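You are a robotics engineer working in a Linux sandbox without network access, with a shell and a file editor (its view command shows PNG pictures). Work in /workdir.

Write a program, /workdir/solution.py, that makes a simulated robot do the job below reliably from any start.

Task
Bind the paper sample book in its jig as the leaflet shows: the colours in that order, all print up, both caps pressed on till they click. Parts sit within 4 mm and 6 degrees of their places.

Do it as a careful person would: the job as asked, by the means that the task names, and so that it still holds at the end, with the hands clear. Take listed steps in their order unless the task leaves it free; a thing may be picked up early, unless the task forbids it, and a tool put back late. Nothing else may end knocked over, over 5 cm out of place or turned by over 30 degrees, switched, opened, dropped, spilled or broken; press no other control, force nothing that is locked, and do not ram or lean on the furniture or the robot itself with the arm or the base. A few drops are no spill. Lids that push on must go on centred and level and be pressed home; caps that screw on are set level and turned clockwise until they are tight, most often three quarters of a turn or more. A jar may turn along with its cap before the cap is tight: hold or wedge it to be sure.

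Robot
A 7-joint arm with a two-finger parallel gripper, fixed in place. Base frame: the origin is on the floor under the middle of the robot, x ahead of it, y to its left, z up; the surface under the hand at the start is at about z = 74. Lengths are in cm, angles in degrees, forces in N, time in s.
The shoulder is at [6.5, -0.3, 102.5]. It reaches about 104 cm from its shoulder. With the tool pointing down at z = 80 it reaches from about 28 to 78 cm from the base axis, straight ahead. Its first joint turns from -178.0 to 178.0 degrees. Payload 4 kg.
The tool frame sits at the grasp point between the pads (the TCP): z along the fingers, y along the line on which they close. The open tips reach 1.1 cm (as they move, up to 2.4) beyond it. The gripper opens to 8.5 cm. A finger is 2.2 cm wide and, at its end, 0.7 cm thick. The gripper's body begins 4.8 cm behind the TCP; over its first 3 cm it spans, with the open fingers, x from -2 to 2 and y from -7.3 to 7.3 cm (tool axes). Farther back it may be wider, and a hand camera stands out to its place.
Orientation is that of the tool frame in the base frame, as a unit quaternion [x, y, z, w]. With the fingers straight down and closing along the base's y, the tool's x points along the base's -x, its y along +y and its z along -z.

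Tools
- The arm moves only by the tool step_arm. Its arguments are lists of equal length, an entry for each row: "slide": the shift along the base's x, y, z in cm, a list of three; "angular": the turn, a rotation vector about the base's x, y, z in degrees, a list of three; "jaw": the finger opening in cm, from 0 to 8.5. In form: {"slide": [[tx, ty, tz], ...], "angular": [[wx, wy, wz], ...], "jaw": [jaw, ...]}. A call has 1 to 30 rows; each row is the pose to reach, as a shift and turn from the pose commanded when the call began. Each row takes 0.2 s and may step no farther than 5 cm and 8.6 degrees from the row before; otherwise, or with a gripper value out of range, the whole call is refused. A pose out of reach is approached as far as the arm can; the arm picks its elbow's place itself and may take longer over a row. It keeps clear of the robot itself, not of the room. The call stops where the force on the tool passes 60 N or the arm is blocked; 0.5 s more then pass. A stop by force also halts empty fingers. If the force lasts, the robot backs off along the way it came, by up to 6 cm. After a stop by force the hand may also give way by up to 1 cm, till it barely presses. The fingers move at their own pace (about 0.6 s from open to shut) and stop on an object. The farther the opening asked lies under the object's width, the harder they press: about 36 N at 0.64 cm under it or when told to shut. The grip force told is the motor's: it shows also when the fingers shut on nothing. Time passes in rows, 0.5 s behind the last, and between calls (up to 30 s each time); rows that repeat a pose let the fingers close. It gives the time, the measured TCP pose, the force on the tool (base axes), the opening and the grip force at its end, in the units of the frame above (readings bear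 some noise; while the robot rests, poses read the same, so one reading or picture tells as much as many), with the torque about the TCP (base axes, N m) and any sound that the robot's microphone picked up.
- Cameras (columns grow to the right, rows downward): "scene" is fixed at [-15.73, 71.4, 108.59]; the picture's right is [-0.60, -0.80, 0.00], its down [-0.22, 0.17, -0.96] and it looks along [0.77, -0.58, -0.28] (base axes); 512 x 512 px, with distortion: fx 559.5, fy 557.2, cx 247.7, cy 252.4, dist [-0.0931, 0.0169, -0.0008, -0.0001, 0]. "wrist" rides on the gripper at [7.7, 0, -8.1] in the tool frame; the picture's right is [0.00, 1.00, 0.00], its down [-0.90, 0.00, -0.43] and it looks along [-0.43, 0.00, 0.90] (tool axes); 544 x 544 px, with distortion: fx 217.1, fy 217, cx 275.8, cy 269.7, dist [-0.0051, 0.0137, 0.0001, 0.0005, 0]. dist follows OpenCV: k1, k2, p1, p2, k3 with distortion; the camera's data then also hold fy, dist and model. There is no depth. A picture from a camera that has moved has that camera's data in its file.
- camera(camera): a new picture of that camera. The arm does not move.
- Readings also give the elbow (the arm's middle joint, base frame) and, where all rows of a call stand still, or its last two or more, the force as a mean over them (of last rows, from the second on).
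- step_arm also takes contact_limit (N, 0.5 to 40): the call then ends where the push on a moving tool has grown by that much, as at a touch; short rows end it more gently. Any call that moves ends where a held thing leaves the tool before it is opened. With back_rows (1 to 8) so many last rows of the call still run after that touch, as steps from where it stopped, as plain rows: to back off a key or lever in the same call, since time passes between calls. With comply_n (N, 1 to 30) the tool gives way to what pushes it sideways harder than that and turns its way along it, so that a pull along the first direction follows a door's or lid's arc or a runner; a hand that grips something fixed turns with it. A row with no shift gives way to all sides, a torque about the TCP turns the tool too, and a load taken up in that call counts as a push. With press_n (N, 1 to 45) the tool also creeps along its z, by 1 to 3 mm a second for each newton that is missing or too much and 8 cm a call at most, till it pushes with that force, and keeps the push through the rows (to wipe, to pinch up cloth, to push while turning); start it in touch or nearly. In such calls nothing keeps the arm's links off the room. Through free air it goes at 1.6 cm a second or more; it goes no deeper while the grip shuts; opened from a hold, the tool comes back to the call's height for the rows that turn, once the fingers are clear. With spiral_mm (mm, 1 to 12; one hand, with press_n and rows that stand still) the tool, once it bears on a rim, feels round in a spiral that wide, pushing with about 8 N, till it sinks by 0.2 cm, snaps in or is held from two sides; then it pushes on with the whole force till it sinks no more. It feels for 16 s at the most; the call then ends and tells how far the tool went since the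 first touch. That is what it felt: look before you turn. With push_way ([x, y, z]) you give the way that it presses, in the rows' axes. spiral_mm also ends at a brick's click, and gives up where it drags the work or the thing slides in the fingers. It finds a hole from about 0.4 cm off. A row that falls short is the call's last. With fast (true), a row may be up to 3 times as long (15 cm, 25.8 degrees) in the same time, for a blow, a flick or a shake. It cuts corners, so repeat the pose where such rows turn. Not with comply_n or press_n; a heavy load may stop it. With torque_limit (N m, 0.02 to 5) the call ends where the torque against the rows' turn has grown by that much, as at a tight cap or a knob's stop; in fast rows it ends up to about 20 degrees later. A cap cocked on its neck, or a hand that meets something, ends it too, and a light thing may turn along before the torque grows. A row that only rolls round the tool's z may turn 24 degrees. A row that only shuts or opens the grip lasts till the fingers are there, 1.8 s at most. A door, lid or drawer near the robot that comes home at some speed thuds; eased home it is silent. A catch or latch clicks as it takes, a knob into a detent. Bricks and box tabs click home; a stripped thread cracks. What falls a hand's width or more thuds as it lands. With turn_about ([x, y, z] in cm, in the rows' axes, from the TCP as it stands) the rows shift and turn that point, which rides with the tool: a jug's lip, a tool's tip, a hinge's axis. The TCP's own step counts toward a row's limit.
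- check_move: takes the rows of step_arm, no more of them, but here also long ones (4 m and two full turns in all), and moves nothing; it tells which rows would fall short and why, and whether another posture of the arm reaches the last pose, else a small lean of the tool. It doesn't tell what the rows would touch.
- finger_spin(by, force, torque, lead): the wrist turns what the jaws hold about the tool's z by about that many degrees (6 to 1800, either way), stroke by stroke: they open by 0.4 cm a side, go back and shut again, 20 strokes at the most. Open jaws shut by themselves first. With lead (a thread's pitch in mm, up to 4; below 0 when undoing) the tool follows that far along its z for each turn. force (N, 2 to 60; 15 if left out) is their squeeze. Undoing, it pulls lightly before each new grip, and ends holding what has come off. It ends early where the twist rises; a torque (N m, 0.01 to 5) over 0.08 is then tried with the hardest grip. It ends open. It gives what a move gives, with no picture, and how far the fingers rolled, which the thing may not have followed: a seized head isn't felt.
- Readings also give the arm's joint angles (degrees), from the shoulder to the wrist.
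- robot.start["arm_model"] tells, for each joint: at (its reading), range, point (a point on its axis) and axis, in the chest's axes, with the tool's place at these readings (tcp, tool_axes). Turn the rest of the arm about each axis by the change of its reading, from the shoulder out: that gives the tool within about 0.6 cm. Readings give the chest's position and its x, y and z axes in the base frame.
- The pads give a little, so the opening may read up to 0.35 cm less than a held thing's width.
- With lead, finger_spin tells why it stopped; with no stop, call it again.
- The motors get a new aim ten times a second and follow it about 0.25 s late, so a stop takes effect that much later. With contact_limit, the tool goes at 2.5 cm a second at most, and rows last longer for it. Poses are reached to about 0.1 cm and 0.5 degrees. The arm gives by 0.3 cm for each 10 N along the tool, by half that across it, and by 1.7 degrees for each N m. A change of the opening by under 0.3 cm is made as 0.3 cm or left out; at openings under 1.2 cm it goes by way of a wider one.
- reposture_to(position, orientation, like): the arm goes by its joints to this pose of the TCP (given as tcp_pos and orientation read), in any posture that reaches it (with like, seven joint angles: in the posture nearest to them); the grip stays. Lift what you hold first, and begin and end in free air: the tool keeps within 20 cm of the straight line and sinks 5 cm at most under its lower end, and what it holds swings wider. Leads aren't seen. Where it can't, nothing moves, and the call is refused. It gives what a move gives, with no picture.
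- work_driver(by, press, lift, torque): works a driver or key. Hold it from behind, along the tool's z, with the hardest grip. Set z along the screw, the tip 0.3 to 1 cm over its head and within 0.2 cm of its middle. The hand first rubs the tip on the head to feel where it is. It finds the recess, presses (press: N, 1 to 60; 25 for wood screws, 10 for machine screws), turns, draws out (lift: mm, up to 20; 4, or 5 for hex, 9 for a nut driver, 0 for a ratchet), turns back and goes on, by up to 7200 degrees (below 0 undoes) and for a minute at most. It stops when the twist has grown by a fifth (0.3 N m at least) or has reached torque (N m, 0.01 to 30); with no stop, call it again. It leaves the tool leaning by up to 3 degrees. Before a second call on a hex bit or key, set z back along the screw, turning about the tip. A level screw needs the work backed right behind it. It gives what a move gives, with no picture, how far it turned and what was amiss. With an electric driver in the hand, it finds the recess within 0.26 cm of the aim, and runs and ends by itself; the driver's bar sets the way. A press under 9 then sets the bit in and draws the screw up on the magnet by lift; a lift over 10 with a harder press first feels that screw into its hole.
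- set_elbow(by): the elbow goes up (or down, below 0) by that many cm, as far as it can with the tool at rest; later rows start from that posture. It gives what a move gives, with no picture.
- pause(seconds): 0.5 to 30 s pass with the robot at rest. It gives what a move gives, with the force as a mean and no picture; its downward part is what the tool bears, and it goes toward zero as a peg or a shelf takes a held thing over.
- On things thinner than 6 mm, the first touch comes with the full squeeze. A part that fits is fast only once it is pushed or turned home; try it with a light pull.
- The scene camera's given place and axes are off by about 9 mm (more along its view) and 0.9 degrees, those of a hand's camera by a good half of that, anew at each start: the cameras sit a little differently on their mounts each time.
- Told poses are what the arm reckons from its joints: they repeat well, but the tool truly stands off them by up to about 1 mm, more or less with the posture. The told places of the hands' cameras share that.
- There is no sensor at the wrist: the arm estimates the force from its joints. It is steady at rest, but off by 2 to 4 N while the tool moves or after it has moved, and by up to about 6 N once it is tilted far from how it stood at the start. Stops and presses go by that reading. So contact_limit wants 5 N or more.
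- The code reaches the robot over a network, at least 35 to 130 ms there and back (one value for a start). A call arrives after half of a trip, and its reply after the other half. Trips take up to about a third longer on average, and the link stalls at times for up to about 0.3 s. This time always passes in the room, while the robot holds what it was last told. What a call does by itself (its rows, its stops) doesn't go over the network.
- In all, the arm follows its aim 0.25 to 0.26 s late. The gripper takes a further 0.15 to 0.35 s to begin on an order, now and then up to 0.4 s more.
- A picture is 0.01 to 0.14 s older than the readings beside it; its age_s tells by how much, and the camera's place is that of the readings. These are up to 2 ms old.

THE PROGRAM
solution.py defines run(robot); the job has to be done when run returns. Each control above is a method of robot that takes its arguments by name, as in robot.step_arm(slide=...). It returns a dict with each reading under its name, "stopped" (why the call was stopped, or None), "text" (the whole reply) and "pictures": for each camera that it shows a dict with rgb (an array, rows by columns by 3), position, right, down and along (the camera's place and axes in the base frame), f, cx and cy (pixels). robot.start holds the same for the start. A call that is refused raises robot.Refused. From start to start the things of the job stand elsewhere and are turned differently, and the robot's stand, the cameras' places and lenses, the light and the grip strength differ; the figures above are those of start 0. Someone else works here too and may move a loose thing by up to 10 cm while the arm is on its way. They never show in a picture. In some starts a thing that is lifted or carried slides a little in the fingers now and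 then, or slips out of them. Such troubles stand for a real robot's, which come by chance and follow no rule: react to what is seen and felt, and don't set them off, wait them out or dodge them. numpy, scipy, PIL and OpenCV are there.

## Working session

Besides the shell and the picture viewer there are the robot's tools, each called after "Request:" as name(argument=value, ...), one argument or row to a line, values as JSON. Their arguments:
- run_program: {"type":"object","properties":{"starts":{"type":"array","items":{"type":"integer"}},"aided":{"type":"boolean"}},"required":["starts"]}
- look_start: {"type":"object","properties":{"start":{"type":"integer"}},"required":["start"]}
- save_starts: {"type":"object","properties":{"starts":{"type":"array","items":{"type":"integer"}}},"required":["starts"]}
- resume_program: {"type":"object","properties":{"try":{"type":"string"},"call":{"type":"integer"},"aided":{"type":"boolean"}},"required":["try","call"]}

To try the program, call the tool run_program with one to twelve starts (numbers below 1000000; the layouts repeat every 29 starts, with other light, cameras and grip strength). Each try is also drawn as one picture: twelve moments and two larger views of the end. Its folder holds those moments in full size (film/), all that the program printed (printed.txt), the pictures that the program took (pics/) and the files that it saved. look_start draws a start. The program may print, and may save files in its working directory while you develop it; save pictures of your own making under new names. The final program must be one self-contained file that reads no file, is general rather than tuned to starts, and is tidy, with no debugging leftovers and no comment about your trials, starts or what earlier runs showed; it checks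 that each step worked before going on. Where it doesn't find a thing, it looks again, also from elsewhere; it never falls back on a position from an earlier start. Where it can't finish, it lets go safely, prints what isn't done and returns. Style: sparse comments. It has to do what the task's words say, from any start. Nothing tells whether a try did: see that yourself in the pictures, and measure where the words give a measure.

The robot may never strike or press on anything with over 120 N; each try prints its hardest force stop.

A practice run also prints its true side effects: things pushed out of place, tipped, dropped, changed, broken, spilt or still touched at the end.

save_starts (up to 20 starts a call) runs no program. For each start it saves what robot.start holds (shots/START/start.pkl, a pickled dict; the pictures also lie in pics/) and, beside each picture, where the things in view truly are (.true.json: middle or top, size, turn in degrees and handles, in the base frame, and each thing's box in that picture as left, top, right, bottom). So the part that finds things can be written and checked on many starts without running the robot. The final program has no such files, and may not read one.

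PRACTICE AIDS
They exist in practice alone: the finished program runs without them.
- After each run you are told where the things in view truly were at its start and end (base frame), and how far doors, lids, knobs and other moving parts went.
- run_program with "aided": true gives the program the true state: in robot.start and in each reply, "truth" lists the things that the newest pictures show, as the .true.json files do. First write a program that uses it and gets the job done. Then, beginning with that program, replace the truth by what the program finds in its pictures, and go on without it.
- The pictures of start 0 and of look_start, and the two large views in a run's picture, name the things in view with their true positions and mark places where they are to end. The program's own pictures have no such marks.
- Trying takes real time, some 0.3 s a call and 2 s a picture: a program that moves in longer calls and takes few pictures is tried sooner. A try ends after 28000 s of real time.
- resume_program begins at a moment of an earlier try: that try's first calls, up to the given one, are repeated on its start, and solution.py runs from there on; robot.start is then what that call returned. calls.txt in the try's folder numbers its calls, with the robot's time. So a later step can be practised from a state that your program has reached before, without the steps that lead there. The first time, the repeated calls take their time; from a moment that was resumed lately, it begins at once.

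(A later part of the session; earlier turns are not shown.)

```bash
cd /workdir && cat src/h_job.py
```

```text
def tilt_for(held):
    """The tool's tilt that stands the held part's z axis upright."""
    axis = held[1][:, 2]
    return np.degrees(np.arctan2(axis[0], -axis[2]))


def rings(*radii):
    """Level offsets to try one after another, the nearest first."""
    return [np.zeros(3)] + [r * heading(yaw) for n, r in enumerate(radii) for yaw in range(0, 360, 60 // (n + 1))]


class Binder:
    def __init__(self, robot):
        self.arm = Arm(robot)
        self.bench = Bench(self.arm)
        self.part = self.last_held = self.held = self.taken_at = None

    # Handling that all parts share. held is the pose of the part in the tool frame.

    def choose(self, part, options, usable=None):
        """The cheapest of the (cost, tool pose) options that is clear and in reach, and the opening for it."""
        ways = [(0, 0.5, part.openings[0]), (1, 0.3, part.openings[1]), (3, 0.1, part.openings[1])]
        ways += [(9, -0.15, part.openings[1])] * part.in_hand
        ways = [(*way, hand_points(way[2], part.width)) for way in ways]
        options = [(cost, tool, np.linalg.norm(self.arm.wrist(*tool)) - REACH) for cost, tool in options]
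        options = [(cost + 2 * max(stretch + 1.3, 0) + way[0], tool, way) for cost, tool, stretch in options if stretch < 0.5 for way in ways]
        for _, tool, (_, margin, opening, hand) in sorted(options, key=lambda option: option[0]):
            above = self.arm.drawn_in(at_height(tool[0], self.bench.safe_z + 1), tool[1]), tool[1]
            if (self.bench.free(tool, hand, margin, but=part) and all(self.arm.reaches(*pose) for pose in (tool, raised(tool, 1.5), above))
                    and (usable is None or usable(compose(inverse(tool), part.pose)))):
                return tool, opening
        return None

    def pick(self, part, plan):
        """Takes the part as plan() says, looking at it again on the way down."""
        arm, bench = self.arm, self.bench
        for _ in range(3):
            choice, before = plan(), part.pose
            if not choice:
                raise Trouble(f'there is no way to grip the {part.name}')
            grip = part.firm(compose(inverse(before), choice[0]))
            way = before[1][:, 2] if isinstance(part, Leaf) else UP
            arm.travel(choice[0][0] + 7 * way, choice[0][1], bench.safe_z, jaw=choice[1])
            self.confirm(part, (6, 3, 1.5))
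            if gap(before[0], part.pose[0]) < 0.4:
                break
        clearance = way * (4 if isinstance(part, Post) else 2.5)
        p, R = compose(part.pose, grip)
        arm.move(p + clearance, R)
        self.confirm(part, (3, 1.5))
        p, R = compose(part.pose, grip)
        arm.move(p + clearance, R)
        arm.move(p, pace=0.5, contact_limit=8)
        if (arm.pose[0] - p) @ way > 0.25:
            bench.obstacles += [(Plate(0.5, 0.5, 0), (spot(arm.pose, 0, y, tip_reach(arm.opening)), np.eye(3)))
                                for y in (-arm.opening / 2 - 0.35, arm.opening / 2 + 0.35)]
            raise Trouble(f'something is in the way of the fingers at the {part.name}')
        arm.grip(part.squeeze)
        if abs(arm.opening - part.width) > 0.4:
            arm.grip(choice[1])
            raise Trouble(f'the fingers missed the {part.name}')
        self.part, self.taken_at, part.in_hand = part, part.pose, True
        self.held = part.gripped(compose(inverse(arm.pose), part.pose))
        arm.rise(arm.p[2] + 2, pace=1)

    def confirm(self, part, spans):
        """Measures the part in a new picture."""
        view = self.arm.look()
        pose, share = part.fit([view], part.pose, part.sway, spans)
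        print('confirm', part.name, pose[0], pose[0] - part.pose[0], turn_of(pose[1] @ part.pose[1].T), round(share, 2))
        if share < part.least_share:
            raise Trouble(f'the {part.name} is not where it was')
        part.pose = pose
        if isinstance(part, Leaf) and part.tint is None:
            part.tint, part.contrast = tint_of(view, pose), print_contrast(view, pose)

    def watch_held(self, view=None):
        """Measures how the part sits in the fingers."""
        part, view = self.part, view or self.arm.look()
        if abs(self.arm.opening - part.width) > 0.4:
            raise Trouble('it slipped out of the fingers')
        pivot = spot(view.tool, z=tip_reach(part.width) - 0.7), turn([0, 0, tool_yaw(view.tool[1])])
        local = compose(inverse(pivot), compose(view.tool, self.held))

        def refit(ahead, down, pitch):
            start = compose(pivot, compose((np.array([ahead, 0, -down]), turn([0, pitch, 0])), local))
            return part.fit([view], start, part.play, (4, 3, 2, 1.5, 1.5), frame=pivot)

        pose, share = refit(0, 0, 0)
        if share < 0.8 and part.slides:
            best = max((refit(*slide) for slide in part.slides), key=lambda found: found[1])
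            print('  searched', round(share, 2), round(best[1], 2))
            pose, share = best if best[1] > share + 0.08 else (pose, share)
        held = compose(inverse(view.tool), pose)
        print('held', part.name, held[0], held[0] - self.held[0], turn_of(held[1] @ self.held[1].T), round(share, 2))
        if share > 0.45:
            self.held = held

    def feel_height(self, point, yaw, rest):
        """Sets the upright part down on the point, where its origin is then rest higher, to learn how deep it sits in the fingers."""
        arm = self.arm
        arm.move(*self.upright_at(point + (rest + 1.4) * UP, yaw))
        if not arm.touch(arm.p[2] - 2.4):
            raise Trouble(f'the {self.part.name} meets nothing beneath it')
        print('felt', compose(arm.pose, self.held)[0] - point - rest * UP)
        self.held = self.held[0] + (point[2] + rest - compose(arm.pose, self.held)[0][2]) * arm.pose[1][2], self.held[1]
        arm.rise(arm.p[2] + 0.3)

    def tool_for(self, pose):
        return compose(pose, inverse(self.held))

    def upright_at(self, point, yaw):
        """The tool pose that stands the held part upright with its origin at the point."""
        return grip_at(point, tool_axes(yaw, tilt_for(self.held)), self.held[0])

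    def stances(self, held, point):
        """(cost, tool pose) for the yaws at which the hand may stand a part upright at the point."""
        if not -40 < tilt_for(held) < 66:
            return []
        azimuth = self.arm.azimuth(point)
        tools = [(swing, grip_at(point, tool_axes(azimuth + swing, tilt_for(held)), held[0])) for swing in range(-165, 181, 15)]
        most = REACH + (0.3 if self.part else -0.5)
        return [(abs(swing) / 120, tool) for swing, tool in tools if np.linalg.norm(self.arm.wrist(*raised(tool, 3))) < most]

    def clear_of_tray(self, tool, part):
        return raised(tool, max(self.bench.tray_z + 0.1 - fingertip_z(tool, part.width), 0))

    def let_go(self):
        part, self.last_held, self.part = self.part, self.part, None
        part.pose, part.in_hand = compose(self.arm.pose, self.held), False

    def release(self, opening):
        self.let_go()
        self.arm.grip(opening)
        self.arm.rise(self.arm.p[2] + 3, pace=1)

    def set_down(self, choice):
        """Sets the held post or cap down at the chosen tool pose and looks how it has come to lie."""
        arm, part = self.arm, self.part
        if not choice:
            raise Trouble(f'there is no place to set the {part.name} down')
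        arm.travel(*raised(choice[0], 1.5), self.bench.safe_z + 1)
        arm.touch(choice[0][0][2] - 0.4)
        self.release(choice[1])
        self.bench.locate(part)

    def push_down(self, point, yaws, part, lowest):
        """Brings the shut fingertips down on the point, at one of the yaws, until they meet something."""
        tools = [(abs(wrap(yaw - self.arm.azimuth(point))) / 120 + tilt / 5, grip_at(point, tool_axes(yaw, tilt), pad_middle(tilt, 0, 0)))
                 for yaw in yaws for tilt in (0, 10, 20)]
        tools = [option for option in tools if self.arm.reaches(*raised(option[1], 1.5))]
        if not tools:
            raise Trouble(f'there is no way to press on the {part.name}')
        tool = min(tools, key=lambda option: option[0])[1]
        self.arm.travel(*raised(tool, 1.0), self.bench.safe_z + 0.6, jaw=0)
        self.arm.touch(tool[0][2] + lowest - point[2], pace=0.3, force=10)
        return point[2] + self.arm.pose[0][2] - tool[0][2]

    # Posts

    def post_stance(self, post, held, number):
        bench = self.bench
        line = yaw_of(bench.socket(0) - bench.socket(1))
        return self.choose(post, [(cost + 20 * (abs(np.cos(np.radians(tool_yaw(tool[1]) - line))) > 0.75), tool)
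                                  for cost, tool in self.stances(held, bench.socket(number) - SOCKET_DEPTH * UP)])

    def post_parking(self, post, plan):
        """A tool pose that lays the held post on a free patch of the tray, from where plan() can take it."""
        arm, bench, held = self.arm, self.bench, self.held
        tilt = min(wrap(tilt_for(held) + np.array([93, -93])), key=abs)
        body = held[0] + np.outer(np.linspace(0, POST_LENGTH, 9), held[1][:, 2])
        options = []
        for p, swing in product(on_plate(bench.tray, np.linspace(-35, 35, 29), np.linspace(-12.5, 12.5, 11)), range(0, 360, 30)):
            tool = grip_at(p + (HEAD_RADIUS + 0.1) * UP, tool_axes(arm.azimuth(p) + swing, tilt), held[0])
            cost = angle_between(tool[1] @ held[1][:, 2], -heading(arm.azimuth(p))) / 40 + abs(gap(p, arm.kinematics.shoulder) - 64) / 8
            if cost < 3 and covers(TRAY, bench.tray, spot(tool, *body[-1]), -2.5) and bench.free(raised(tool, -0.2), body, 2, but=post):
                options.append((cost, tool))
        for _, tool in sorted(options, key=lambda option: option[0])[:40]:
            choice, post.pose = self.choose(post, [(0, self.clear_of_tray(tool, post))]), compose(tool, held)
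            if choice and plan():
                return choice
        return None

    def set_post(self, post):
        arm, bench, number = self.arm, self.bench, self.bench.posts.index(post)

        def plan():
            return self.choose(post, post.grips(arm.azimuth(post.pose[0]), (62, 55, 69, -30, -37)),
                               lambda held: self.post_stance(post, held, number))

        if not post.standing and not plan():
            self.pick(post, lambda: self.choose(post, post.grips(None, (0, 15, 30, -15, 45, -30, 58))))
            self.set_down(self.post_parking(post, plan))
        self.pick(post, plan)
        choice = self.post_stance(post, self.held, number)
        if not choice:
            raise Trouble('there is no way to stand the post in its socket')
        yaw, opening = tool_yaw(choice[0][1]), choice[1]
        beside = min((spot(bench.jig, HOLE_X + x, HOLES[number, 1] + y) for x, y in ((-2, 0), (2, 0))), key=lambda p: p @ heading(yaw))
        arm.travel(*self.upright_at(beside + 2 * UP, yaw), self.upright_at((bench.tip_z + 2) * UP, yaw)[0][2])
        view = arm.look()
        self.watch_held(view)
        self.track_jig(view)
        self.feel_height(beside, yaw, 0)
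        view = arm.look()
        self.watch_held(view)
        self.track_jig(view)
        for offset in rings(0.09, 0.18):
            tool = self.upright_at(bench.socket(number) + offset + 0.25 * UP, yaw)
            arm.rise(tool[0][2])
            arm.settle(*tool, self.held[0])
            arm.touch(tool[0][2] - SOCKET_DEPTH - 0.7, pace=0.15)
            print('insert', offset, arm.pose[0][2] - tool[0][2] + 0.25)
            if arm.pose[0][2] < tool[0][2] - SOCKET_DEPTH - 0.05:
                break
        else:
            raise Trouble('the post does not go into its socket')
        self.release(opening)
        bench.check_sockets(bench.locate_jig())
        if not post.fitted:
            raise Trouble('the post does not stand in its socket')

    def track_jig(self, view):
        bench = self.bench
        pose, share = fit_plate([view], JIG, bench.jig, (0.3, 0.3, 1e-3, 1e-2, 1e-2, 1), (4, 2, 1.5), holes=not bench.leaves[0].fitted)
        print('jig', pose[0], pose[0] - bench.jig[0], turn_of(pose[1] @ bench.jig[1].T), round(share, 2))
        if share > 0.3:
            bench.jig = pose

    def track_tips(self, view, radius=0.35):
        """Measures where the posts' tips are. Tells which of them showed."""
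        found = [find_tip(view, tip, radius) for tip in self.bench.tips]
        for post, tip in zip(self.bench.posts, found):
            if tip is not None:
                post.pose = tip - POST_LENGTH * UP, np.eye(3)
        return [tip is not None for tip in found]

    # Leaves

    def over_posts(self, leaf, z):
        """The leaf's pose with its holes over the tips and its underside at z, as square to the jig as they allow."""
        tips = self.bench.tips
        yaw = yaw_of(tips[0] - tips[1]) - 90
        R = turn([0, 0, yaw + np.clip(wrap(yaw_of(self.bench.jig[1][:, 0]) - yaw), -1.5, 1.5)])
        return at_height(tips.mean(0) - HOLE_X * R[:, 0], z + leaf.plate.height), R

    def can_thread(self, leaf, held, spare):
        tools = [compose(self.over_posts(leaf, z), inverse(held)) for z in (self.bench.tip_z + 1.5, self.bench.book_z)]
        return all(self.arm.reaches(*tool, spare=spare) for tool in tools)

    def lay_leaf(self, leaf):
        bench = self.bench

        def plan():
            return (self.choose(leaf, leaf.grips((0,), (0, 12, 24)), lambda held: self.can_thread(leaf, held, 1.5))
                    or self.choose(leaf, leaf.grips((0,), (0, 12, 24, 36)), lambda held: self.can_thread(leaf, held, 0.3)))

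        if gap(spot(leaf.pose, HOLE_X), bench.tips.mean(0)) < 0.4 and leaf.pose[0][2] < bench.tip_z:
            return self.seat(leaf)
        for _ in range(3):
            if not self.face_down(leaf):
                break
            self.restage_leaf(leaf, flip=True)
        else:
            raise Trouble(f'the {leaf.name} leaf lies print down')
        if not plan():
            self.restage_leaf(leaf, flip=False)
        self.pick(leaf, plan)
        self.watch_held()
        self.thread(leaf)
        self.seat(leaf)

    def face_down(self, leaf):
        """Whether a leaf that has been in the hand no longer shows its print."""
        if leaf is not self.last_held:
            return False
        contrast = print_contrast(self.bench.view_of(leaf.pose[0], 17), leaf.pose)
        print('contrast', leaf.name, contrast, leaf.contrast)
        return contrast < 0.42 * leaf.contrast

    def leaf_parking(self, leaf, held, flip):
        """A tool pose that lays the held leaf on a free pair of rails; to flip it, one that stands it past upright at their end."""
        bench = self.bench
        outline = on_plate(level(0.15 * UP), np.linspace(-7, 7, 15), np.linspace(-4.4, 4.4, 9))
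        options = []
        for slot in bench.slots:
            if gap(slot[0], self.arm.kinematics.shoulder) > REACH - 4 or not bench.free(slot, outline, 0.2, but=leaf):
                continue
< truncated lines 291-312 >
...         raise Trouble(f'there is no place to lay the {leaf.name} leaf down')
        pose = compose(choice[0], self.held)
        self.arm.travel(*self.tool_for(raised(pose, 2)), self.bench.safe_z + 10 * flip)
        self.watch_held()
        self.arm.move(*self.tool_for(raised(pose, 1)))
        self.arm.touch(self.arm.p[2] - 1.6)
        self.release(choice[1])
        leaf.pose = raised(pose, -0.1)
        if flip:
            self.bench.locate(leaf)

    def drag(self, leaf):
        """Draws a leaf that the fingers cannot get round towards open tray, with their tips on its top."""
        arm, bench = self.arm, self.bench
        around = on_plate(leaf.pose, np.linspace(-6.5, 6.5, 9), (-4, -2, 0, 2, 4))

        def crowding(way):
            places = [at_height(p + reach * way, bench.tray_z + 0.5) for p in around for reach in (2.5, 5)]
            return sum(3 * (not covers(TRAY, bench.tray, p)) + 3 * covers(JIG, bench.jig, p)
                       + (not bench.free(level(p), np.zeros((1, 3)), 0, but=leaf)) for p in places)

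        way = min((heading(yaw) for yaw in range(0, 360, 30)), key=crowding)
        self.push_down(leaf.pose[0] + UP, range(0, 360, 30), leaf, bench.tray_z)
        for _ in range(3):
            arm.move(arm.p - 0.25 * UP)
            arm.move(arm.p + 1.5 * way, pace=0.4)
            arm.rise(arm.p[2] + 0.6)
            arm.touch(arm.p[2] - 3, force=8)
        arm.rise(bench.safe_z, pace=1.5)
        bench.locate(leaf)

    def thread(self, leaf):
        """Brings the held leaf over the posts and down to the book."""
        arm, bench = self.arm, self.bench
        entered = bench.tip_z - leaf.plate.height - 0.1

        def lower(z, offset, **options):
            now = spot(compose(arm.pose, self.held), HOLE_X)[2] - leaf.plate.height
            p, R = self.tool_for(self.over_posts(leaf, now))
            arm.settle(p + offset, R, spot(self.held, HOLE_X))
            arm.touch(arm.p[2] + z - now, **options)
            print('lower', z, offset, arm.pose[0][2] - (p[2] + z - now))
            return arm.pose[0][2] < p[2] + z - now + 0.15

        for attempt, offset in enumerate([np.zeros(3)] + rings(0.1)):
            pose = self.over_posts(leaf, bench.tip_z + 1.5)
            tool = self.tool_for((spot(pose, -2.4), pose[1]))
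            if attempt:
                arm.rise(tool[0][2], pace=1)
                arm.move(arm.drawn_in(*tool), tool[1])
            else:
                arm.travel(*tool, bench.safe_z)
            view = arm.look()
            self.watch_held(view)
            self.track_jig(view)
            if not all(self.track_tips(view)) and attempt > 1:
                raise Trouble('the posts are not where they were')
            arm.move(*self.tool_for(self.over_posts(leaf, bench.tip_z + 1.0)))
            arm.move(*self.tool_for(self.over_posts(leaf, bench.tip_z + 0.3)))
            through = lower(entered, offset, pace=0.15)
            view = arm.look()
            self.watch_held(view)
            underside = spot(compose(arm.pose, self.held), HOLE_X)[2] - leaf.plate.height
            if through and underside < entered + 0.25:
                self.track_tips(view, 0.2)
                break
        else:
            raise Trouble(f'the {leaf.name} leaf does not go over the posts')
        overhang = underside - fingertip_z(arm.pose, leaf.width)
        astray = at_height(bench.jig[0] - self.over_posts(leaf, 0)[0], 0)
        for offset in [astray * min(1, 0.08 / np.linalg.norm(astray))] + rings(0.08):
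            if lower(bench.book_z + max(overhang, 0) + 0.05, offset, pace=0.5, force=8):
                break
        self.release(leaf.openings[0])

    def hang(self, leaf, views):
        """How far above its place the leaf's holes are on the posts, or None if it is not on them."""
        bench = self.bench
        flat, fits = self.over_posts(leaf, bench.book_z), []
        for lift in np.arange(0, bench.tip_z - bench.book_z, 0.6):
            for pitch in {0, min(np.degrees(lift / 12.3), 12)}:
                R = flat[1] @ turn([0, -pitch, 0])
                fits.append(leaf.fit(views, (spot(flat, HOLE_X, 0, lift) - HOLE_X * R[:, 0], R), (0.1, 0.1, 0.3, 1, 3, 2), (3, 1.5)))
        pose, share = max(fits, key=lambda found: found[1] + 0.1 * (found is fits[0]))
        print('hang', leaf.name, np.round([f[1] for f in fits], 2), spot(pose, HOLE_X) - spot(flat, HOLE_X), turn_of(pose[1] @ flat[1].T))
        return spot(pose, HOLE_X)[2] - flat[0][2] if share > 0.64 else None

    def seat(self, leaf):
        """Makes sure that the leaf lies flat on the book, and pushes it down where it hangs on the posts."""
        arm, bench = self.arm, self.bench
        leaf.pose = self.over_posts(leaf, bench.book_z)
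        arm.rise(bench.safe_z)
        lift = self.hang(leaf, [arm.look()])
        if lift is None:
            raise Trouble(f'the {leaf.name} leaf is not on the posts')
        if lift > 0.3:
            yaw, top = yaw_of(leaf.pose[1][:, 0]), leaf.pose[0][2]
            reached = self.push_down(at_height(spot(leaf.pose, HOLE_X - 1.8), bench.tip_z), (yaw, yaw + 180), leaf, top - 0.5)
            print('pushed', reached - top)
            arm.rise(bench.safe_z, pace=1)
            if reached > top + 0.3:
                raise Trouble(f'the {leaf.name} leaf does not go down the posts')
        leaf.fitted = True

    # Caps

    def cap_stance(self, cap, held, number):
        post = self.bench.posts[number]
        options = self.stances(held, at_height(post.pose[0], self.bench.tip_z + 0.05))
        pose, post.pose = post.pose, None
        choice = self.choose(cap, options)
        post.pose = pose
        return choice

    def cap_parking(self, cap, held, leans):
        """A tool pose that sets the held cap down between two rails, its axis at one of the leans from upright."""
        arm, bench = self.arm, self.bench
        options = []
        by_its_ends = abs(held[1][1, 2]) > 0.7
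        for tilt in [0] if by_its_ends else [tilt for tilt in wrap(tilt_for(held) + np.array(leans)) if -40 < tilt < 65]:
            for p, R in bench.slots:
                for yaw in yaw_of(R[:, 0]) + np.arange(0, 360, 45):
                    tool = grip_at(at_height(p, bench.tray_z + CAP_RADIUS - 0.1), tool_axes(yaw, tilt), held[0])
                    dome_outward = max(tool[1] @ held[1][:, 2] @ heading(arm.azimuth(p)), 0)
                    cost = abs(gap(p, arm.kinematics.shoulder) - 55) / 10 + abs(wrap(yaw - arm.azimuth(p))) / 90 + 2 * dome_outward
                    options.append((cost, self.clear_of_tray(tool, cap)))
        return self.choose(cap, options)

    def restage_cap(self, cap):
        """Turns the cap a quarter towards upright or, where the hand cannot, takes it to a better place."""
        def plan():
            grips = cap.grips(self.arm.azimuth(cap.pose[0]), tilts, any_way)
            return self.choose(cap, grips, lambda held: self.cap_parking(cap, held, leans))

        lean = 90 * round(angle_between(cap.pose[1][:, 2], UP) / 90)
        tilts, leans, any_way = (55, -35, 60, -30), (lean - 90, 90 - lean), False
        if not lean or not plan():
            tilts, leans, any_way = (0, 12, 24, 36, 48, 60, -15, -30), (lean, -lean), True
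        self.pick(cap, plan)
        self.set_down(self.cap_parking(cap, self.held, leans))

    def fit_cap(self, cap):
        arm, bench, number = self.arm, self.bench, self.bench.caps.index(cap)

        def plan():
            return self.choose(cap, cap.grips(arm.azimuth(cap.pose[0]), (0, 12, 24, 36, 48)),
                               lambda held: self.cap_stance(cap, held, number))

        if not self.on_post(cap):
            for _ in range(5):
                if cap.upright and plan():
                    break
                self.restage_cap(cap)
            self.pick(cap, plan)
            arm.clicked = False
            self.put_on(cap, number)
        self.press_home(cap)

    def on_post(self, cap):
        """Whether the cap, last seen at its post, sits on it."""
        tip = self.bench.tips[self.bench.caps.index(cap)]
        return np.linalg.norm(cap.pose[0] - tip) < 0.8

    def put_on(self, cap, number):
        """Slips the held cap over the end of the post and lets go of it."""
        arm, bench = self.arm, self.bench
        choice = self.cap_stance(cap, self.held, number)
        if not choice:
            raise Trouble('there is no way to bring the cap to its post')
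        yaw, opening = tool_yaw(choice[0][1]), choice[1]
        tip = bench.tips[number]
        arm.travel(*self.upright_at(tip + 2.2 * UP - 1.2 * heading(yaw), yaw), bench.safe_z + 1.5)
        (seen, _), share = fit_pose([arm.look()], stub_outline, (tip - 0.2 * UP, np.eye(3)),
                                    (0.15, 0.15, 1e-3, 1e-2, 1e-2, 1e-2), (4, 2, 1.5), channel=by_hue_first)
        print('stub', seen - tip, share)
        tip = at_height(seen, tip[2]) if share > 0.5 else tip
        aside = max((tip + 0.6 * heading(yaw + side) for side in (-90, 90)), key=lambda p: gap(p, bench.tips[1 - number]))
        self.feel_height(aside, yaw, CAP_HEIGHT / 2)
        self.watch_held()
        for offset in [np.zeros(3)] + rings(0.12, 0.24):
            tool = self.upright_at(tip + offset + (CAP_HEIGHT / 2 + 0.3) * UP, yaw)
            arm.rise(tool[0][2])
            arm.settle(*tool, self.held[0])
            arm.touch(arm.p[2] - 1.4, pace=0.15, force=9)
            print('cap on', compose(arm.pose, self.held)[0] - tip)
            if compose(arm.pose, self.held)[0][2] < bench.tip_z + 0.3:
                break
        else:
            raise Trouble('the cap does not go over the post')
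        self.release(opening)
        cap.pose = tip, np.eye(3)
        self.confirm(cap, (4, 2, 1.5))

    def press_home(self, cap):
        arm, bench = self.arm, self.bench
        top = self.push_down(at_height(cap.pose[0], bench.tip_z + 1.2), range(0, 360, 30), cap, bench.tip_z)
        print('cap top', top - bench.tip_z, arm.clicked)
        for force in (20, 30, 40, 40):
            if not arm.clicked:
                arm.press(force)
                print('pressed', force, arm.clicked, arm.pose[0])
        arm.rise(bench.safe_z + 1, pace=1)
        if not arm.clicked:
            raise Trouble('the cap does not click')
        cap.fitted = True

    # The job

    def square_book(self):
        """Pressing on the caps may shear the pile: takes its top between the fingers and draws it back over the jig."""
        arm, bench, board = self.arm, self.bench, self.bench.leaves[-1]
        for tries_left in (2, 1, 0):
            view = bench.view_of(board.pose[0], 30)
            self.track_jig(view)
            board.pose, share = fit_plate([view], BOARD, board.pose, LEVEL, (5, 3, 1.5), holes=False)
            home = at_height(bench.jig[0], board.pose[0][2]), bench.jig[1]
            print('square', spot(inverse(home), *board.pose[0]), turn_of(board.pose[1] @ home[1].T), share)
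            if share < 0.5:
                raise Trouble('the title board does not show on the book')
            if gap(home[0], board.pose[0]) < (0.18 if tries_left else 0.4):
                return
            grips = [(cost, raised(tool, -1)) for cost, tool in board.grips((0, 180), (0, 12, 24, 36))]
            tool = next((tool for _, tool in sorted(grips, key=lambda grip: grip[0]) if arm.reaches(*raised(tool, 4), spare=1)), None)
            if not tool or not tries_left:
                raise Trouble('the book does not sit square in the jig')
            arm.travel(*raised(tool, 4), bench.safe_z + 1, jaw=board.openings[0])
            if not arm.touch(tool[0][2], pace=0.5, force=8):
                arm.grip(board.squeeze)
                arm.settle(*compose(home, compose(inverse(board.pose), tool)), np.zeros(3))
                arm.grip(board.openings[0])
            arm.rise(bench.safe_z + 1, pace=1.5)

    def see_to(self, part):
        if not part.sure:
            self.bench.locate(part)
        {Post: self.set_post, Leaf: self.lay_leaf, Cap: self.fit_cap}[type(part)](part)

    def in_place(self, part, views):
        """The pose of a leaf or cap that was lost from the hand, if it has come to sit on the posts."""
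        bench = self.bench
        if part is not self.last_held:
            return None
        if isinstance(part, Leaf):
            lift = self.hang(part, views)
            pose = self.over_posts(part, bench.book_z + (lift or 0))
            uppermost = [part] + [leaf for leaf in bench.leaves if leaf.fitted][-1:]
            shown = min(uppermost, key=lambda leaf: tint_distance(tint_of(views[1], pose), leaf.tint))
            return pose if lift is not None and lift > -0.4 and shown is part else None
        tip = bench.tips[bench.caps.index(part)]
        pose, share = part.fit(bench.views_of(tip, 15), level(tip), (0.1, 0.1, 0.2, 3, 3, 1e-2), (4, 2, 1.5))
        print('cap in place', pose[0] - tip, share)
        return pose if share > 0.65 else None

    def clear_hand(self):
        """Puts back what the fingers still hold and takes the hand out of the way."""
        arm, part = self.arm, self.part
        with suppress(Trouble):
            if part:
                arm.move(hold=2)
            if part and abs(arm.opening - part.width) < 0.4:
                tool = self.tool_for(self.taken_at)
                arm.travel(*raised(tool, 2), self.bench.safe_z + 8 * isinstance(part, Post))
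                arm.touch(tool[0][2] - 0.3)
                self.release(part.openings[1])
        if self.part:
            self.let_go()
            arm.grip(part.openings[1])
        arm.withdraw(self.bench.safe_z + 1)

    def recover(self, part):
        """After a mishap the jig is looked at, and the part has to be found anew unless it sits there."""
        bench = self.bench
        self.clear_hand()
        part.hint, part.pose, part.sure = part.pose or part.hint, None, False
        views = bench.locate_jig()
        if not bench.leaves[0].fitted:
            bench.check_sockets(views)
        if not part.fitted and all(post.fitted for post in bench.posts):
            part.pose = self.in_place(part, views)
            part.sure = part.pose is not None

    def bind(self):
        bench = self.bench
        bench.survey()
        bench.locate_jig()
        failures, troubled = dict.fromkeys(bench.parts, 0), None
        while part := troubled or next((part for part in bench.parts if not part.fitted), None):
            try:
                if troubled:
                    self.recover(part)
                else:
                    self.see_to(part)
                    print('=== done', part.name)
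                troubled = None
            except Trouble as trouble:
                say(f'{part.name}: {trouble}')
                failures[part], troubled = failures[part] + 1, part
                if failures[part] == ATTEMPTS:
                    raise
        self.square_book()
        self.arm.withdraw(bench.safe_z + 8)
```

```bash
cd /workdir && sed -n 288,314p src/h_job.py; cat src/f_parts.py
```

```text
        for slot in bench.slots:
            if gap(slot[0], self.arm.kinematics.shoulder) > REACH - 4 or not bench.free(slot, outline, 0.2, but=leaf):
                continue
            for cost, way in enumerate((slot, reversed_pose(slot))):
                poses = [raised(way, leaf.plate.height + 0.1)]
                if flip:
                    poses = [(spot(way, -5.0 * end, 0, 6.1), way[1] @ turn([0, 105 * end, 0])) for end in (1, -1)]
                options += [(cost + gap(slot[0], bench.jig[0]) / 20, compose(pose, inverse(held))) for pose in poses]
        return self.choose(leaf, [(cost, tool) for cost, tool in options if tool[1][2, 2] < -0.4])

    def restage_leaf(self, leaf, flip):
        """Takes the leaf in any way that reaches it and lays it down near the robot, turned over if asked and possible."""
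        def plan():
            grips = leaf.grips([way + skew for way in (180, 0) for skew in (0, 6, -6, 12, -12)], (15, 30, 40, 48, 55, 62))
            return self.choose(leaf, grips, lambda held: self.leaf_parking(leaf, leaf.gripped(held), flip))

        flip = flip and bool(plan())
        for _ in range(3):
            if not plan():
                self.drag(leaf)
        self.pick(leaf, plan)
        self.watch_held()
        choice = self.leaf_parking(leaf, self.held, flip)
        if not choice:
            raise Trouble(f'there is no place to lay the {leaf.name} leaf down')
        pose = compose(choice[0], self.held)
        self.arm.travel(*self.tool_for(raised(pose, 2)), self.bench.safe_z + 10 * flip)


def hand_points(opening, shut):
    """Points all over the hand and its camera, in the tool frame, from the one opening to the other."""
    finger = ((0, 0), (0.35, 0), (0.7, 0), (0, 0.8), (0.85, 0.8), (0, 1.6), (1.0, 1.6), (1.3, 2.6), (1.8, 3.6), (2.6, 4.6))
    points = [(x, side * (width / 2 + out), tip_reach(width) - back) for width in (opening, shut) for side in (-1, 1)
              for x in np.linspace(-1.1, 1.1, 4) for out, back in finger]
    points += [(x, y, -4.8) for x in (-2, 0, 2) for y in np.linspace(-7.3, 7.3, 15)]
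    points += [(*(4.6 * heading(a))[:2], -z) for a in range(0, 360, 20) for z in range(9, 34, 2)]
    points += [(x, y, z) for x in (5, 7, 9.3) for y in np.linspace(-6, 6, 11) for z in (-7.5, -10.5)]
    return np.array(points)


def pad_middle(tilt, depth, opening):
    """Where the fingers bear on a thing, in the tool frame, if their lowest corner is depth under that."""
    sin, cos = abs(np.sin(np.radians(tilt))) + 1e-9, np.cos(np.radians(tilt))
    across = min(depth / sin, 2.2)
    back = (2 * depth - across * sin) / cos / 2
    return np.array([np.sign(tilt) * (across / 2 - 1.1), 0, tip_reach(opening) - back])


def fingertip_z(tool, opening):
    return min(spot(tool, x, 0, tip_reach(opening))[2] for x in (-1.1, 1.1))


def grip_at(point, R, local):
    return point - R @ local, R


class Part:
    """A thing to be handled. pose is where it was last seen; sure is whether it should still be there.

    sway and play bound a fit on the bench and in the fingers; slides are the (ahead, down, pitch) tried after a shift there.
    """
    squeeze, least_share, bloom = 0.0, 0.5, 0.3

    def __init__(self, name):
        self.name, self.pose, self.hint = name, None, None
        self.sure = self.in_hand = self.fitted = False

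    def channel(self, pose):
        return by_hue_first

    def fit(self, views, pose, sigma, spans, **options):
        return fit_pose(views, self.outline, pose, sigma, spans, channel=self.channel(pose), bloom=self.bloom, **options)

    def firm(self, grip):
        return grip

    def gripped(self, held):
        return held[0] * [1, 0, 1], held[1]


class Leaf(Part):
    bloom = 1e-3
    width, squeeze, openings = PAD.width, PAD.width - 0.8, (7.2, 6.5)
    sway, play, least_share = (0.5, 0.5, 0.15, 1, 0.6, 4), (0.5, 0.2, 0.3, 1, 4, 1), 0.68
    slides = [(x, z, pitch) for x in (-0.6, 0, 0.6) for z in (0, 0.4, 0.8, 1.2) for pitch in (-12, -6, 0, 6, 12)]

    def __init__(self, name):
        super().__init__(name)
        self.plate, self.tint, self.contrast = plate_of(name), None, None

    def channel(self, pose):
        return None

    def outline(self, pose, view):
        return plate_outline(self.plate, pose, view)

    def boxes(self):
        return [(self.plate, self.pose)]

    def grips(self, yaws, tilts):
        """(cost, tool pose) for grips across the width; at yaw 0 the camera is over the holes."""
        deepest = self.plate.height + 0.4
        for yaw in yaws:
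            for tilt in tilts:
                for depth in deepest + np.array([0.2] * (tilt > 25) + [0, -0.18, -0.33, -0.46, -0.58]):
                    for x in np.linspace(-3.5, 3.5, 15):
                        cost = abs(tilt) / 12 + abs(x) / 2 + 6 * (deepest - depth) + abs(yaw - 180 * round(yaw / 180)) / 2.5
                        yield cost, grip_at(spot(self.pose, x), self.pose[1] @ tool_axes(yaw, tilt), pad_middle(tilt, depth, self.width))

    def firm(self, grip):
        """Fingertips that cannot get below the leaf have to bear on what it lies on, or they ride up over its edges."""
        return raised(grip, -0.22 * (fingertip_z(grip, self.width) > -self.plate.height))

    def gripped(self, held):
        """The closing fingers square the leaf between them."""
        pivot = np.array([0, 0, tip_reach(self.width) - 0.7])
        side = held[1][:, 1] * np.sign(held[1][1, 1])
        square = turn(np.degrees(np.cross(side, [0, 1, 0])))
        return super().gripped((pivot + square @ (held[0] - pivot), square @ held[1]))


class Post(Part):
    width, openings = 2 * POST_RADIUS, (2.6, 1.8)
    sway, play = (0.15, 0.15, 0.03, 0.5, 0.5, 1e-2), (0.05, 0.1, 0.03, 0.5, 2, 1e-2)
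    slides = [(0, 0, pitch) for pitch in range(-16, 17, 2)]

    @property
    def standing(self):
        return self.pose[1][2, 2] > 0.9

    def channel(self, pose):
        """In the plain picture, the edges of a lying post are lost in its shadow."""
        return by_hue_first if self.in_hand or pose[1][2, 2] > 0.9 else by_hue

    def outline(self, pose, view):
        return post_outline(pose, view, sunk=pose[1][2, 2] > 0.9 and not self.in_hand)

    def boxes(self):
        return [(Plate(0.7, 0.7, 0, round=self.standing), (spot(self.pose, z=z) + 0.3 * UP, np.eye(3))) for z in np.linspace(0, POST_LENGTH - 0.3, 8)]

    def grips(self, azimuth, tilts):
        """(cost, tool pose) for grips on the shaft; tilts are those for a lying post, the best first."""
        if self.standing:
            point = spot(self.pose, z=POST_LENGTH - 1.5)
            for swing, tilt in product(range(-135, 136, 15), (0, 12, 24, 36)):
                yield abs(swing) / 60 + tilt / 12, grip_at(point, tool_axes(azimuth + swing, tilt), pad_middle(tilt, 1.4, self.width))
            return
        for way, tilt, z, depth in product((-1, 1), tilts, (2.2, 3, 4, 5, 6), (0.55, 0.43, 0.32, 0.22)):
            R = tool_axes(yaw_of(way * self.pose[1][:, 2]), tilt)
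            cost = tilts.index(tilt) / 2 + abs(z - 4) / 3 + 0.6 / depth ** 1.5
            yield cost, grip_at(spot(self.pose, z=z), R, pad_middle(tilt, depth, self.width))


class Cap(Part):
    width, openings = CAP_RADIUS + CAP_HEIGHT / 2, (3.2, 2.4)
    sway, play = (0.2, 0.2, 0.02, 1, 1, 1e-2), (0.1, 0.1, 0.02, 0.1, 1, 1e-2)
    slides = []

    @property
    def upright(self):
        return self.pose[1][2, 2] > 0.8

    def outline(self, pose, view):
        return cap_outline(pose, view)

    def boxes(self):
        size = 2 * (CAP_RADIUS if abs(self.pose[1][2, 2]) > 0.9 else 1.0)
        return [(Plate(size, size, 0, round=True), (self.pose[0] + 0.7 * UP, np.eye(3)))]

    def fit(self, views, pose, sigma, spans, **options):
        """Shadows and highlights hide parts of a cap's outline, in hue others than in the plain picture."""
        plain = super().fit(views, pose, sigma, spans, **options)
        hue = fit_pose(views, self.outline, pose, sigma, spans, channel=by_hue, bloom=self.bloom, **options)
        pose = hue[0] if hue[1] > plain[1] + 0.1 else plain[0]
        return pose, (plain[1] + hue[1]) / 2 * any(stands_out(view, pose[0]) for view in views)

    def grips(self, azimuth, tilts, any_way=False):
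        """(cost, tool pose); with any_way, a lying cap may also be taken off its middle or by its ends."""
        axis = self.pose[1][:, 2]
        if abs(axis[2]) < 0.6:
            yaws = [(6 * (swing % 180 > 0), yaw_of(axis) + swing) for swing in range(0, 360, 90 if any_way else 180)]
            depths, shifts = (0.6, 0.45), (0, 0.3, 0.6, 0.9) if any_way else (0,)
        else:
            yaws, depths, shifts = [(0, azimuth + swing) for swing in range(-165, 181, 15)], (0.42, 0.3), (0, 0.35, 0.6)
        for (cost, yaw), tilt, depth, shift in product(yaws, tilts, depths, shifts):
            cost += abs(wrap(yaw - azimuth)) / 120 + abs(tilt - tilts[0]) / 15 + 2 * shift - 4 * depth
            for x in {shift, -shift} if tilt == 0 or shift == 0 or (any_way and shift < 0.7) else ():
                yield cost, grip_at(self.pose[0] + x * heading(yaw), tool_axes(yaw, tilt), pad_middle(tilt, depth, self.width))
```

```bash
cd /workdir && cat src/g_bench.py
```

```text
class Bench:
    """What is known about the things on the bench, and the looking that finds it out."""

    def __init__(self, arm):
        self.arm = arm
        self.floor = BENCH_Z
        self.tray = self.jig = None
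        self.leaves = [Leaf(name) for name in LEAVES]
        self.posts = [Post('first post'), Post('second post')]
        self.caps = [Cap('first cap'), Cap('second cap')]
        self.parts = self.posts + self.leaves + self.caps
        self.slots, self.holders, self.obstacles = [], [], []

    @property
    def tray_z(self):
        return self.floor + TRAY.height

    @property
    def book_z(self):
        return self.jig[0][2] + sum(leaf.plate.height for leaf in self.leaves if leaf.fitted)

    @property
    def tip_z(self):
        return self.tray_z + JIG.height - SOCKET_DEPTH + POST_LENGTH

    @property
    def safe_z(self):
        """The height of the TCP at which the fingers pass over everything."""
        return self.tip_z + 4.2

    @property
    def tips(self):
        return np.array([at_height(post.pose[0], self.tip_z) for post in self.posts])

    @property
    def leaflet(self):
        """The strip behind the tray in which the leaflet stands."""
        return spot(self.tray, 0, 36 * np.sign(self.tray[0] @ self.tray[1][:, 1]), LEAFLET_ZONE.height), self.tray[1]

    def socket(self, number):
        return spot(self.jig, *HOLES[number])

    def boxes(self, but=None):
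        """Everything that stands in the hand's way, as boxes."""
        boxes = [(Plate(400, 400, 1), (self.floor * UP, np.eye(3)))] + self.obstacles
        if self.tray:
            boxes += [(TRAY, self.tray), (LEAFLET_ZONE, self.leaflet)]
            boxes += [(RAIL, (spot(slot, x), slot[1])) for slot in self.slots for x in (-RAIL_X, RAIL_X)]
            boxes += [(HOLDER, (at_height(p, self.tray_z + HOLDER.height), self.tray[1])) for p in self.holders]
        if self.jig:
            boxes.append((JIG, self.jig))
        for part in self.parts:
            if part.pose and part is not but:
                boxes += part.boxes()
        return boxes

    def free(self, tool, points, margin, but=None):
        """Whether points of the tool frame keep above the boxes, these widened by margin."""
        points = tool[0] + points @ tool[1].T
        points = points[points[:, 2] < self.floor + 30]
        for plate, (p, R) in self.boxes(but):
            x, y, z = ((points - p) @ R).T
            across = np.hypot(x, y) if plate.round else np.abs(y)
            if np.any((np.abs(x) < plate.length / 2 + margin) & (across < plate.width / 2 + margin) & (z < 0.04)):
                return False
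        return True

    def ground(self, p):
        if self.jig and covers(JIG, self.jig, p):
            return self.book_z if covers(PAD, self.jig, p) else self.jig[0][2]
        return self.tray_z if covers(TRAY, self.tray, p) else self.floor

    def about_tray(self, p):
        """Whether p is where a loose part can get to: on or near the tray, short of the leaflet."""
        return covers(TRAY, self.tray, p, 12) and not covers(LEAFLET_ZONE, self.leaflet, p) and -0.5 < p[2] - self.floor < 14

    def view_of(self, target, distance, swing=0.0, slant=0.0):
        """A picture of the target, slant degrees off the vertical and swung round from the robot's side."""
        arm, hand = self.arm, hand_points(8.5, 8.5)
        options = product((0, 10, -10, 20, -20, 30, -30, 45, -45, 60), (0, 20, -20, 40, -40, 70, -70, 110, -110), (0, 3, 7, 14))
        for more, aside, farther in sorted(options, key=lambda o: abs(o[0]) / 15 + abs(o[1]) / 30 + abs(swing + o[1]) / 200 + o[2] / 4):
            yaw = arm.azimuth(target) + swing + aside
            camera = target - (distance + farther) * tool_axes(yaw, slant + more)[:, 2]
            p, R = grip_at(camera, tool_axes(yaw, slant + more + 10), CAMERA_AT)
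            if self.free((p - 1.5 * UP, R), hand, 1.5) and arm.reaches(p, R, spare=0.5):
                arm.travel(p, R, self.safe_z, jaw=8.5)
                return arm.look()
        raise Trouble('there is no place to look from')

    def view_facing(self, target, facing, distance, slant):
        """A picture of the target from the side that it faces."""
        swing = wrap(yaw_of(facing) - self.arm.azimuth(target)) if facing[2] < 0.97 else 180
        return self.view_of(target, distance, *((swing, -slant) if abs(swing) < 80 else (wrap(swing + 180), slant)))

    def views_of(self, target, distance):
        return [self.view_of(target, distance, swing, slant) for swing, slant in ((-70, 28), (0, 5), (70, 28))]

    def ring(self, radius, height, tilt, azimuths):
        views = []
        for azimuth in azimuths:
            camera = at_height(self.arm.kinematics.shoulder + radius * heading(azimuth), self.floor + height)
            self.arm.travel(*grip_at(camera, tool_axes(azimuth, tilt), CAMERA_AT), self.safe_z, jaw=8.5)
            views.append(self.arm.look())
        return views

    def sweep(self):
        return self.ring(46, 40, 26, (65, 45, 25, 5, -15)) + self.ring(40, 36, 18, (-5, 20, 45, 70))

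    def far_sweep(self):
        return self.ring(62, 32, 42, (-14, -2, 10, 26, 42, 58))

    def leaves_in(self, view, rough=False):
        rails = self.tray_z + RAIL.height
        ahead = view.p + 1.2 * (view.p[2] - rails) * at_height(view.R[:, 2] + 0.25 * view.tool[1][:, 0], 0)
        return find_leaves(view, at_height(ahead, rails), min(1.1 * (view.p[2] - rails) + 4, 42), rough)

    def survey(self):
        overview = self.sweep()
        views = overview + self.calibrate_camera(overview)
        self.place_leaves(views)
        if not all(leaf.sure for leaf in self.leaves):
            far = self.far_sweep()
            overview, views = overview + far, views + far
            self.place_leaves(views)
        self.place_tray()
        jigs = agreed([pose for pose in (find_jig(view, self.tray[0] + JIG.height * UP, 26) for view in views) if pose])
        self.jig = jigs[0] if jigs else None
        posts, caps = list(self.posts), list(self.caps)
        for p in self.brass_in(overview, self.tray[0], 56):
            if posts and has_shaft(views, level(at_height(p, self.tray_z))):
                posts.pop(0).pose = at_height(p, self.tray_z), np.eye(3)
                self.holders.append(p)
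            elif caps:
                caps.pop(0).pose = at_height(p, self.ground(p) + CAP_HEIGHT / 2), np.eye(3)

    def calibrate_camera(self, overview):
        """Looks at the nearest leaves from all round and corrects the camera's data. Returns those views."""
        sightings = [self.leaves_in(view, rough=True) for view in overview]
        groups = [agreed([found[name] for found in sightings if name in found]) for name in LEAVES]
        places = [poses[0][0] for poses in groups if len(poses) > 1]
        if not places:
            raise Trouble('no leaves are in sight')
        centre = min(places, key=lambda p: sum(min(gap(p, other), 20) for other in places) + 2 * abs(gap(p, UP) - 56))
        centre = at_height(centre, self.tray_z + RAIL.height + PAD.height)
        views = [self.view_of(centre, *aim) for aim in ((22, -145, -10), (24, -90, 25), (34, -60, -5), (22, -70, -30), (22, 0, -30),
                                                        (22, 0, 25), (22, 70, -10), (24, 90, 25), (22, 145, -10), (34, 145, -5))]
        for rough in (True, True, False):
            self.arm.lens, rails = calibrate(overview + views, [self.leaves_in(view, rough) for view in overview + views])
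        self.floor = rails - RAIL.height - TRAY.height
        return views

    def place_leaves(self, views):
        sightings = [self.leaves_in(view) for view in views]
        for leaf in self.leaves:
            poses = agreed([found[leaf.name] for found in sightings if leaf.name in found])
            if len(poses) > 1:
                showing = [view for view, found in zip(views, sightings) if any(found.get(leaf.name) is pose for pose in poses)]
                middle = min(poses, key=lambda a: sum(gap(a[0], b[0]) for b in poses))
                leaf.pose, leaf.sure = leaf.fit(showing, middle, LEVEL, (3, 1.5))[0], True

    def place_tray(self):
        """The leaves' slots fill the tray from end to end and from side to side."""
        self.slots = [(leaf.pose[0] - leaf.plate.height * UP, leaf.pose[1]) for leaf in self.leaves if leaf.pose]
        R = min((R for _, R in self.slots), key=lambda R: sum(angle_between(R[:, 0], other[:, 0]) for _, other in self.slots))
        local = np.array([p for p, _ in self.slots]) @ R
        self.tray = at_height(R @ (local.min(0) + local.max(0)) / 2, self.tray_z), R

    def brass_in(self, views, centre, radius):
        """Small brass things on and about the tray, apart from the leaves, the jig and the leaflet."""
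        taken = [(leaf.plate, leaf.pose) for leaf in self.leaves if leaf.sure and not leaf.fitted]
        taken += [(JIG, self.jig)] if self.jig and radius > 20 else []
        heights = [self.floor + 0.7, self.tray_z + 0.6]
        if self.jig and radius < 20 and gap(centre, self.jig[0]) < 12:
            heights += [self.jig[0][2] + 0.3, self.book_z + 0.6]
        return [p for _, p in brass_spots(views, centre, radius, heights)
                if self.about_tray(p) and not any(covers(plate, pose, p, 0.4) for plate, pose in taken)]

    def locate_jig(self):
        """Measures the jig from close by, after a search if it is not where it was. Returns the close views."""
        empty = not self.leaves[0].fitted
        for _ in range(3):
            if self.jig:
                views = self.views_of(at_height(spot(self.jig, 3), self.book_z), 23)
                pose, share = fit_plate(views, JIG, self.jig, (0.5, 0.5, 0.05 * empty + 1e-3, 1e-2, 1e-2, 4), (6, 3, 1.5), holes=empty)
                print('jig share', round(share, 2), pose[0] - self.jig[0])
                if share > (0.4 if empty else 0.25):
                    self.jig = pose
                    return views
            views = self.views_of(self.tray[0], 36)
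            jigs = agreed([pose for pose in (find_jig(view, self.tray[0] + JIG.height * UP, 32) for view in views) if pose])
            self.jig = jigs[0] if jigs else self.jig
        raise Trouble('the jig is not to be found')

    def check_sockets(self, views):
        """Looks which of the sockets hold a post."""
        for number, post in enumerate(self.posts):
            foot = self.socket(number) - SOCKET_DEPTH * UP
            pose, share = fit_pose(views, shaft_outline, level(foot), (0.06, 0.06, 1e-3, 2, 2, 1e-2), (4, 2, 1.5),
                                   channel=by_hue_first, bloom=0.3)
            print('socket', number, round(share, 2), pose[0] - foot, spot(pose, z=POST_LENGTH) - foot, has_shaft(views, pose))
            if share > 0.5 and has_shaft(views, pose) and max(gap(foot, spot(pose, z=z)) for z in (0, POST_LENGTH)) < 0.35:
                post.pose, post.sure, post.fitted = pose, True, True
            elif post.fitted:
                post.sure = post.fitted = False

    def locate(self, part):
        """Finds a part and measures how it lies: first where it was last, then all over the bench."""
        measure = {Leaf: self.measure_leaf, Post: self.measure_post, Cap: self.measure_cap}[type(part)]
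        part.hint, part.pose, part.sure = part.pose or part.hint or self.tray, None, False
        for place in self.places_for(part, at_height(part.hint[0], self.ground(part.hint[0]) + 0.6)):
            pose = measure(part, place)
            if pose:
                for twin in self.posts + self.caps:
                    if type(twin) is type(part) and twin.pose and gap(twin.pose[0], pose[0]) < 1.2:
                        twin.pose, twin.hint = None, part.hint
                part.pose, part.sure = pose, True
                return
        raise Trouble(f'the {part.name} is not to be found')

    def places_for(self, part, last):
        yield last
        if isinstance(part, Leaf):
            for view in self.sweep() + self.far_sweep():
                pose = self.leaves_in(view).get(part.name)
                if pose and self.about_tray(pose[0]):
                    yield pose[0]
            return
        for views, centre, radius in ((lambda: self.views_of(last, 27), last, 18), (self.sweep, self.tray[0], 56)):
            yield from self.unclaimed(self.brass_in(views(), centre, radius))[:4]

    def unclaimed(self, places):
        known = [part.pose[0] for part in self.posts + self.caps if part.pose and part.sure]
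        return [p for p in places if all(gap(p, other) > 1.2 for other in known)]

    def measure_leaf(self, leaf, place):
        views = self.views_of(place, 30)
        flat = [level(at_height(place, z + 0.6)) for z in (self.tray_z, self.tray_z + 1.4, self.book_z)]
        pose, share = find_leaf(views, leaf.name, flat, 24)
        if share < 0.75 and leaf.tint is not None:
            middle = pose[0] if share > 0.4 else place
            slopes = [turn(tilt * heading(yaw)) for tilt in (18, 36, 54, 70) for yaw in range(0, 360, 30)]
            leaning = [(at_height(middle, self.tray_z + 4) + offset * R[:, 2], R) for R in slopes for offset in range(-4, 9, 3)]
            pose, share = max((pose, share), find_leaf(views, leaf.name, leaning, 15), key=lambda found: found[1])
        print('leaf share', leaf.name, round(share, 2), pose and pose[0], pose and pose[1][:, 2])
        if share < 0.5 or not self.about_tray(pose[0]):
            return None
        views.append(self.view_facing(pose[0], pose[1][:, 2], 22, 0.8 * angle_between(pose[1][:, 2], UP)))
        starts = [oriented(views, leaf.name, (spot(pose, x, y), pose[1]))[0] for x in np.linspace(-1.5, 1.5, 7) for y in (-0.6, 0, 0.6)]
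        pose = max((leaf.fit(views, start, (0.5, 0.5, 0.5, 4, 4, 3), (3, 2, 1.5)) for start in starts), key=lambda found: found[1])[0]
        share = leaf.fit(views[-1:], pose, leaf.sway, (2, 1.5))[1]
        print('verified', round(share, 2), name_leaf(views[-1], pose))
        return pose if share > 0.62 and shows_leaf(views[-1], leaf.name, pose) else None

    def measure_post(self, post, place):
        views = self.views_of(place + 2 * UP, 22)
        fits = [(None, 0.0)]
        for head in sorted(self.unclaimed(self.brass_in(views, place, 9))[:4], key=lambda p: gap(p, place)):
            socket = self.jig[0][2] - SOCKET_DEPTH if covers(JIG, self.jig, head) else self.ground(head)
            for z in {self.ground(head), socket}:
                fits.append(post.fit(views, level(at_height(head, z)), (0.3, 0.3, 0.03, 1, 1, 1e-2), (5, 3, 2, 1.5)))
            for z in self.tray_z + np.array([-0.4, HEAD_RADIUS, 1.5, 2.2, 3.0]):
                axis = unit(shaft_from(views, at_height(head, z)) - 0.07 * UP)
                pose = at_height(head, z) - 0.3 * axis, frame_along(axis)
                for _ in range(2):
                    pose, share = post.fit(views, pose, (0.5, 0.5, 0.5, 8, 8, 1e-2), (8, 5, 3, 2, 1.5))
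                fits.append((pose, share))
            fits = [(pose, share) for pose, share in fits
                    if pose is None or (self.unclaimed([pose[0]]) and (share > 0.7 or has_shaft(views, pose)))]
            if max(share for _, share in fits) > 0.75:
                break
        pose, share = max(fits, key=lambda found: found[1])
        print('post shares', np.round([f[1] for f in fits], 2), pose and pose[0], pose and pose[1][:, 2])
        if share < 0.5:
            return None
        head, tip = pose[0], spot(pose, z=POST_LENGTH)
        resting = at_height(head, self.ground(head) + HEAD_RADIUS + 0.05), at_height(tip, self.ground(head) + POST_RADIUS)
        if abs(resting[0] - head)[2] < 0.3 and abs(resting[1] - tip)[2] < 0.45:
            frame = resting[0], np.eye(3)
            pose = post.fit(views, (resting[0], frame_along(unit(resting[1] - resting[0]))), (0.3, 0.3, 0.01, 0.1, 0.1, 3), (3, 2, 1.5), frame=frame)[0]
        return pose

    def measure_cap(self, cap, place):
        views = self.views_of(place, 15)
        spots = self.unclaimed(self.brass_in(views, place, 6))
        if not spots:
            return None
        centre = min(spots, key=lambda p: gap(p, place))
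        if gap(centre, place) > 2:
            views = self.views_of(centre, 15)
        axes = [UP, -UP] + [heading(yaw) for yaw in range(0, 360, 30)]
        fits = [cap.fit(views, (centre, frame_along(axis)), (0.4, 0.4, 0.4, 6, 6, 1e-2), (5, 3, 2, 1.5, 1.5)) for axis in axes]
        (centre, R), share = max(fits, key=lambda found: found[1])
        print('cap shares', np.round([f[1] for f in fits], 2), centre, R[:, 2])
        if share < 0.62:
            return None
        lying = abs(R[2, 2]) < 0.7
        axis = unit(at_height(R[:, 2], 0)) if lying else UP
        resting = self.ground(centre) + (CAP_RADIUS if lying else CAP_HEIGHT / 2)
        flat = abs(centre[2] - resting) < 0.4
        pose = (at_height(centre, resting), frame_along(axis)) if flat else (centre, R)
        darkness = [self.bore_darkness(views, pose, end) if lying or end * pose[1][2, 2] > 0 else 0.15 for end in (1, -1)]
        if darkness[0] > darkness[1]:
            pose = pose[0], pose[1] @ turn([180, 0, 0])
        frame = pose[0], np.eye(3)
        pose, share = cap.fit(views, pose, (0.2, 0.2, 0.02, 0.3, 0.3, 6) if flat else (0.2, 0.2, 0.2, 6, 6, 6), (3, 2, 1.5, 1.5), frame=frame)
        print('bore', darkness, flat, pose[0], pose[1][:, 2], share)
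        return pose

    def bore_darkness(self, views, pose, end):
        """How much darker than its rim the middle of a cap's end is. Adds a view where none shows it aslant."""
        centre, facing = spot(pose, z=end * CAP_HEIGHT / 2), end * pose[1][:, 2]

        def aslant(view):
            return 15 < angle_between(view.p - centre, facing) < 64

        if not any(map(aslant, views)):
            views.append(self.view_facing(centre, facing, 16, 45))
        return np.mean([bore_contrast(view, centre, pose[1]) for view in filter(aslant, views)] or [0.1])
```

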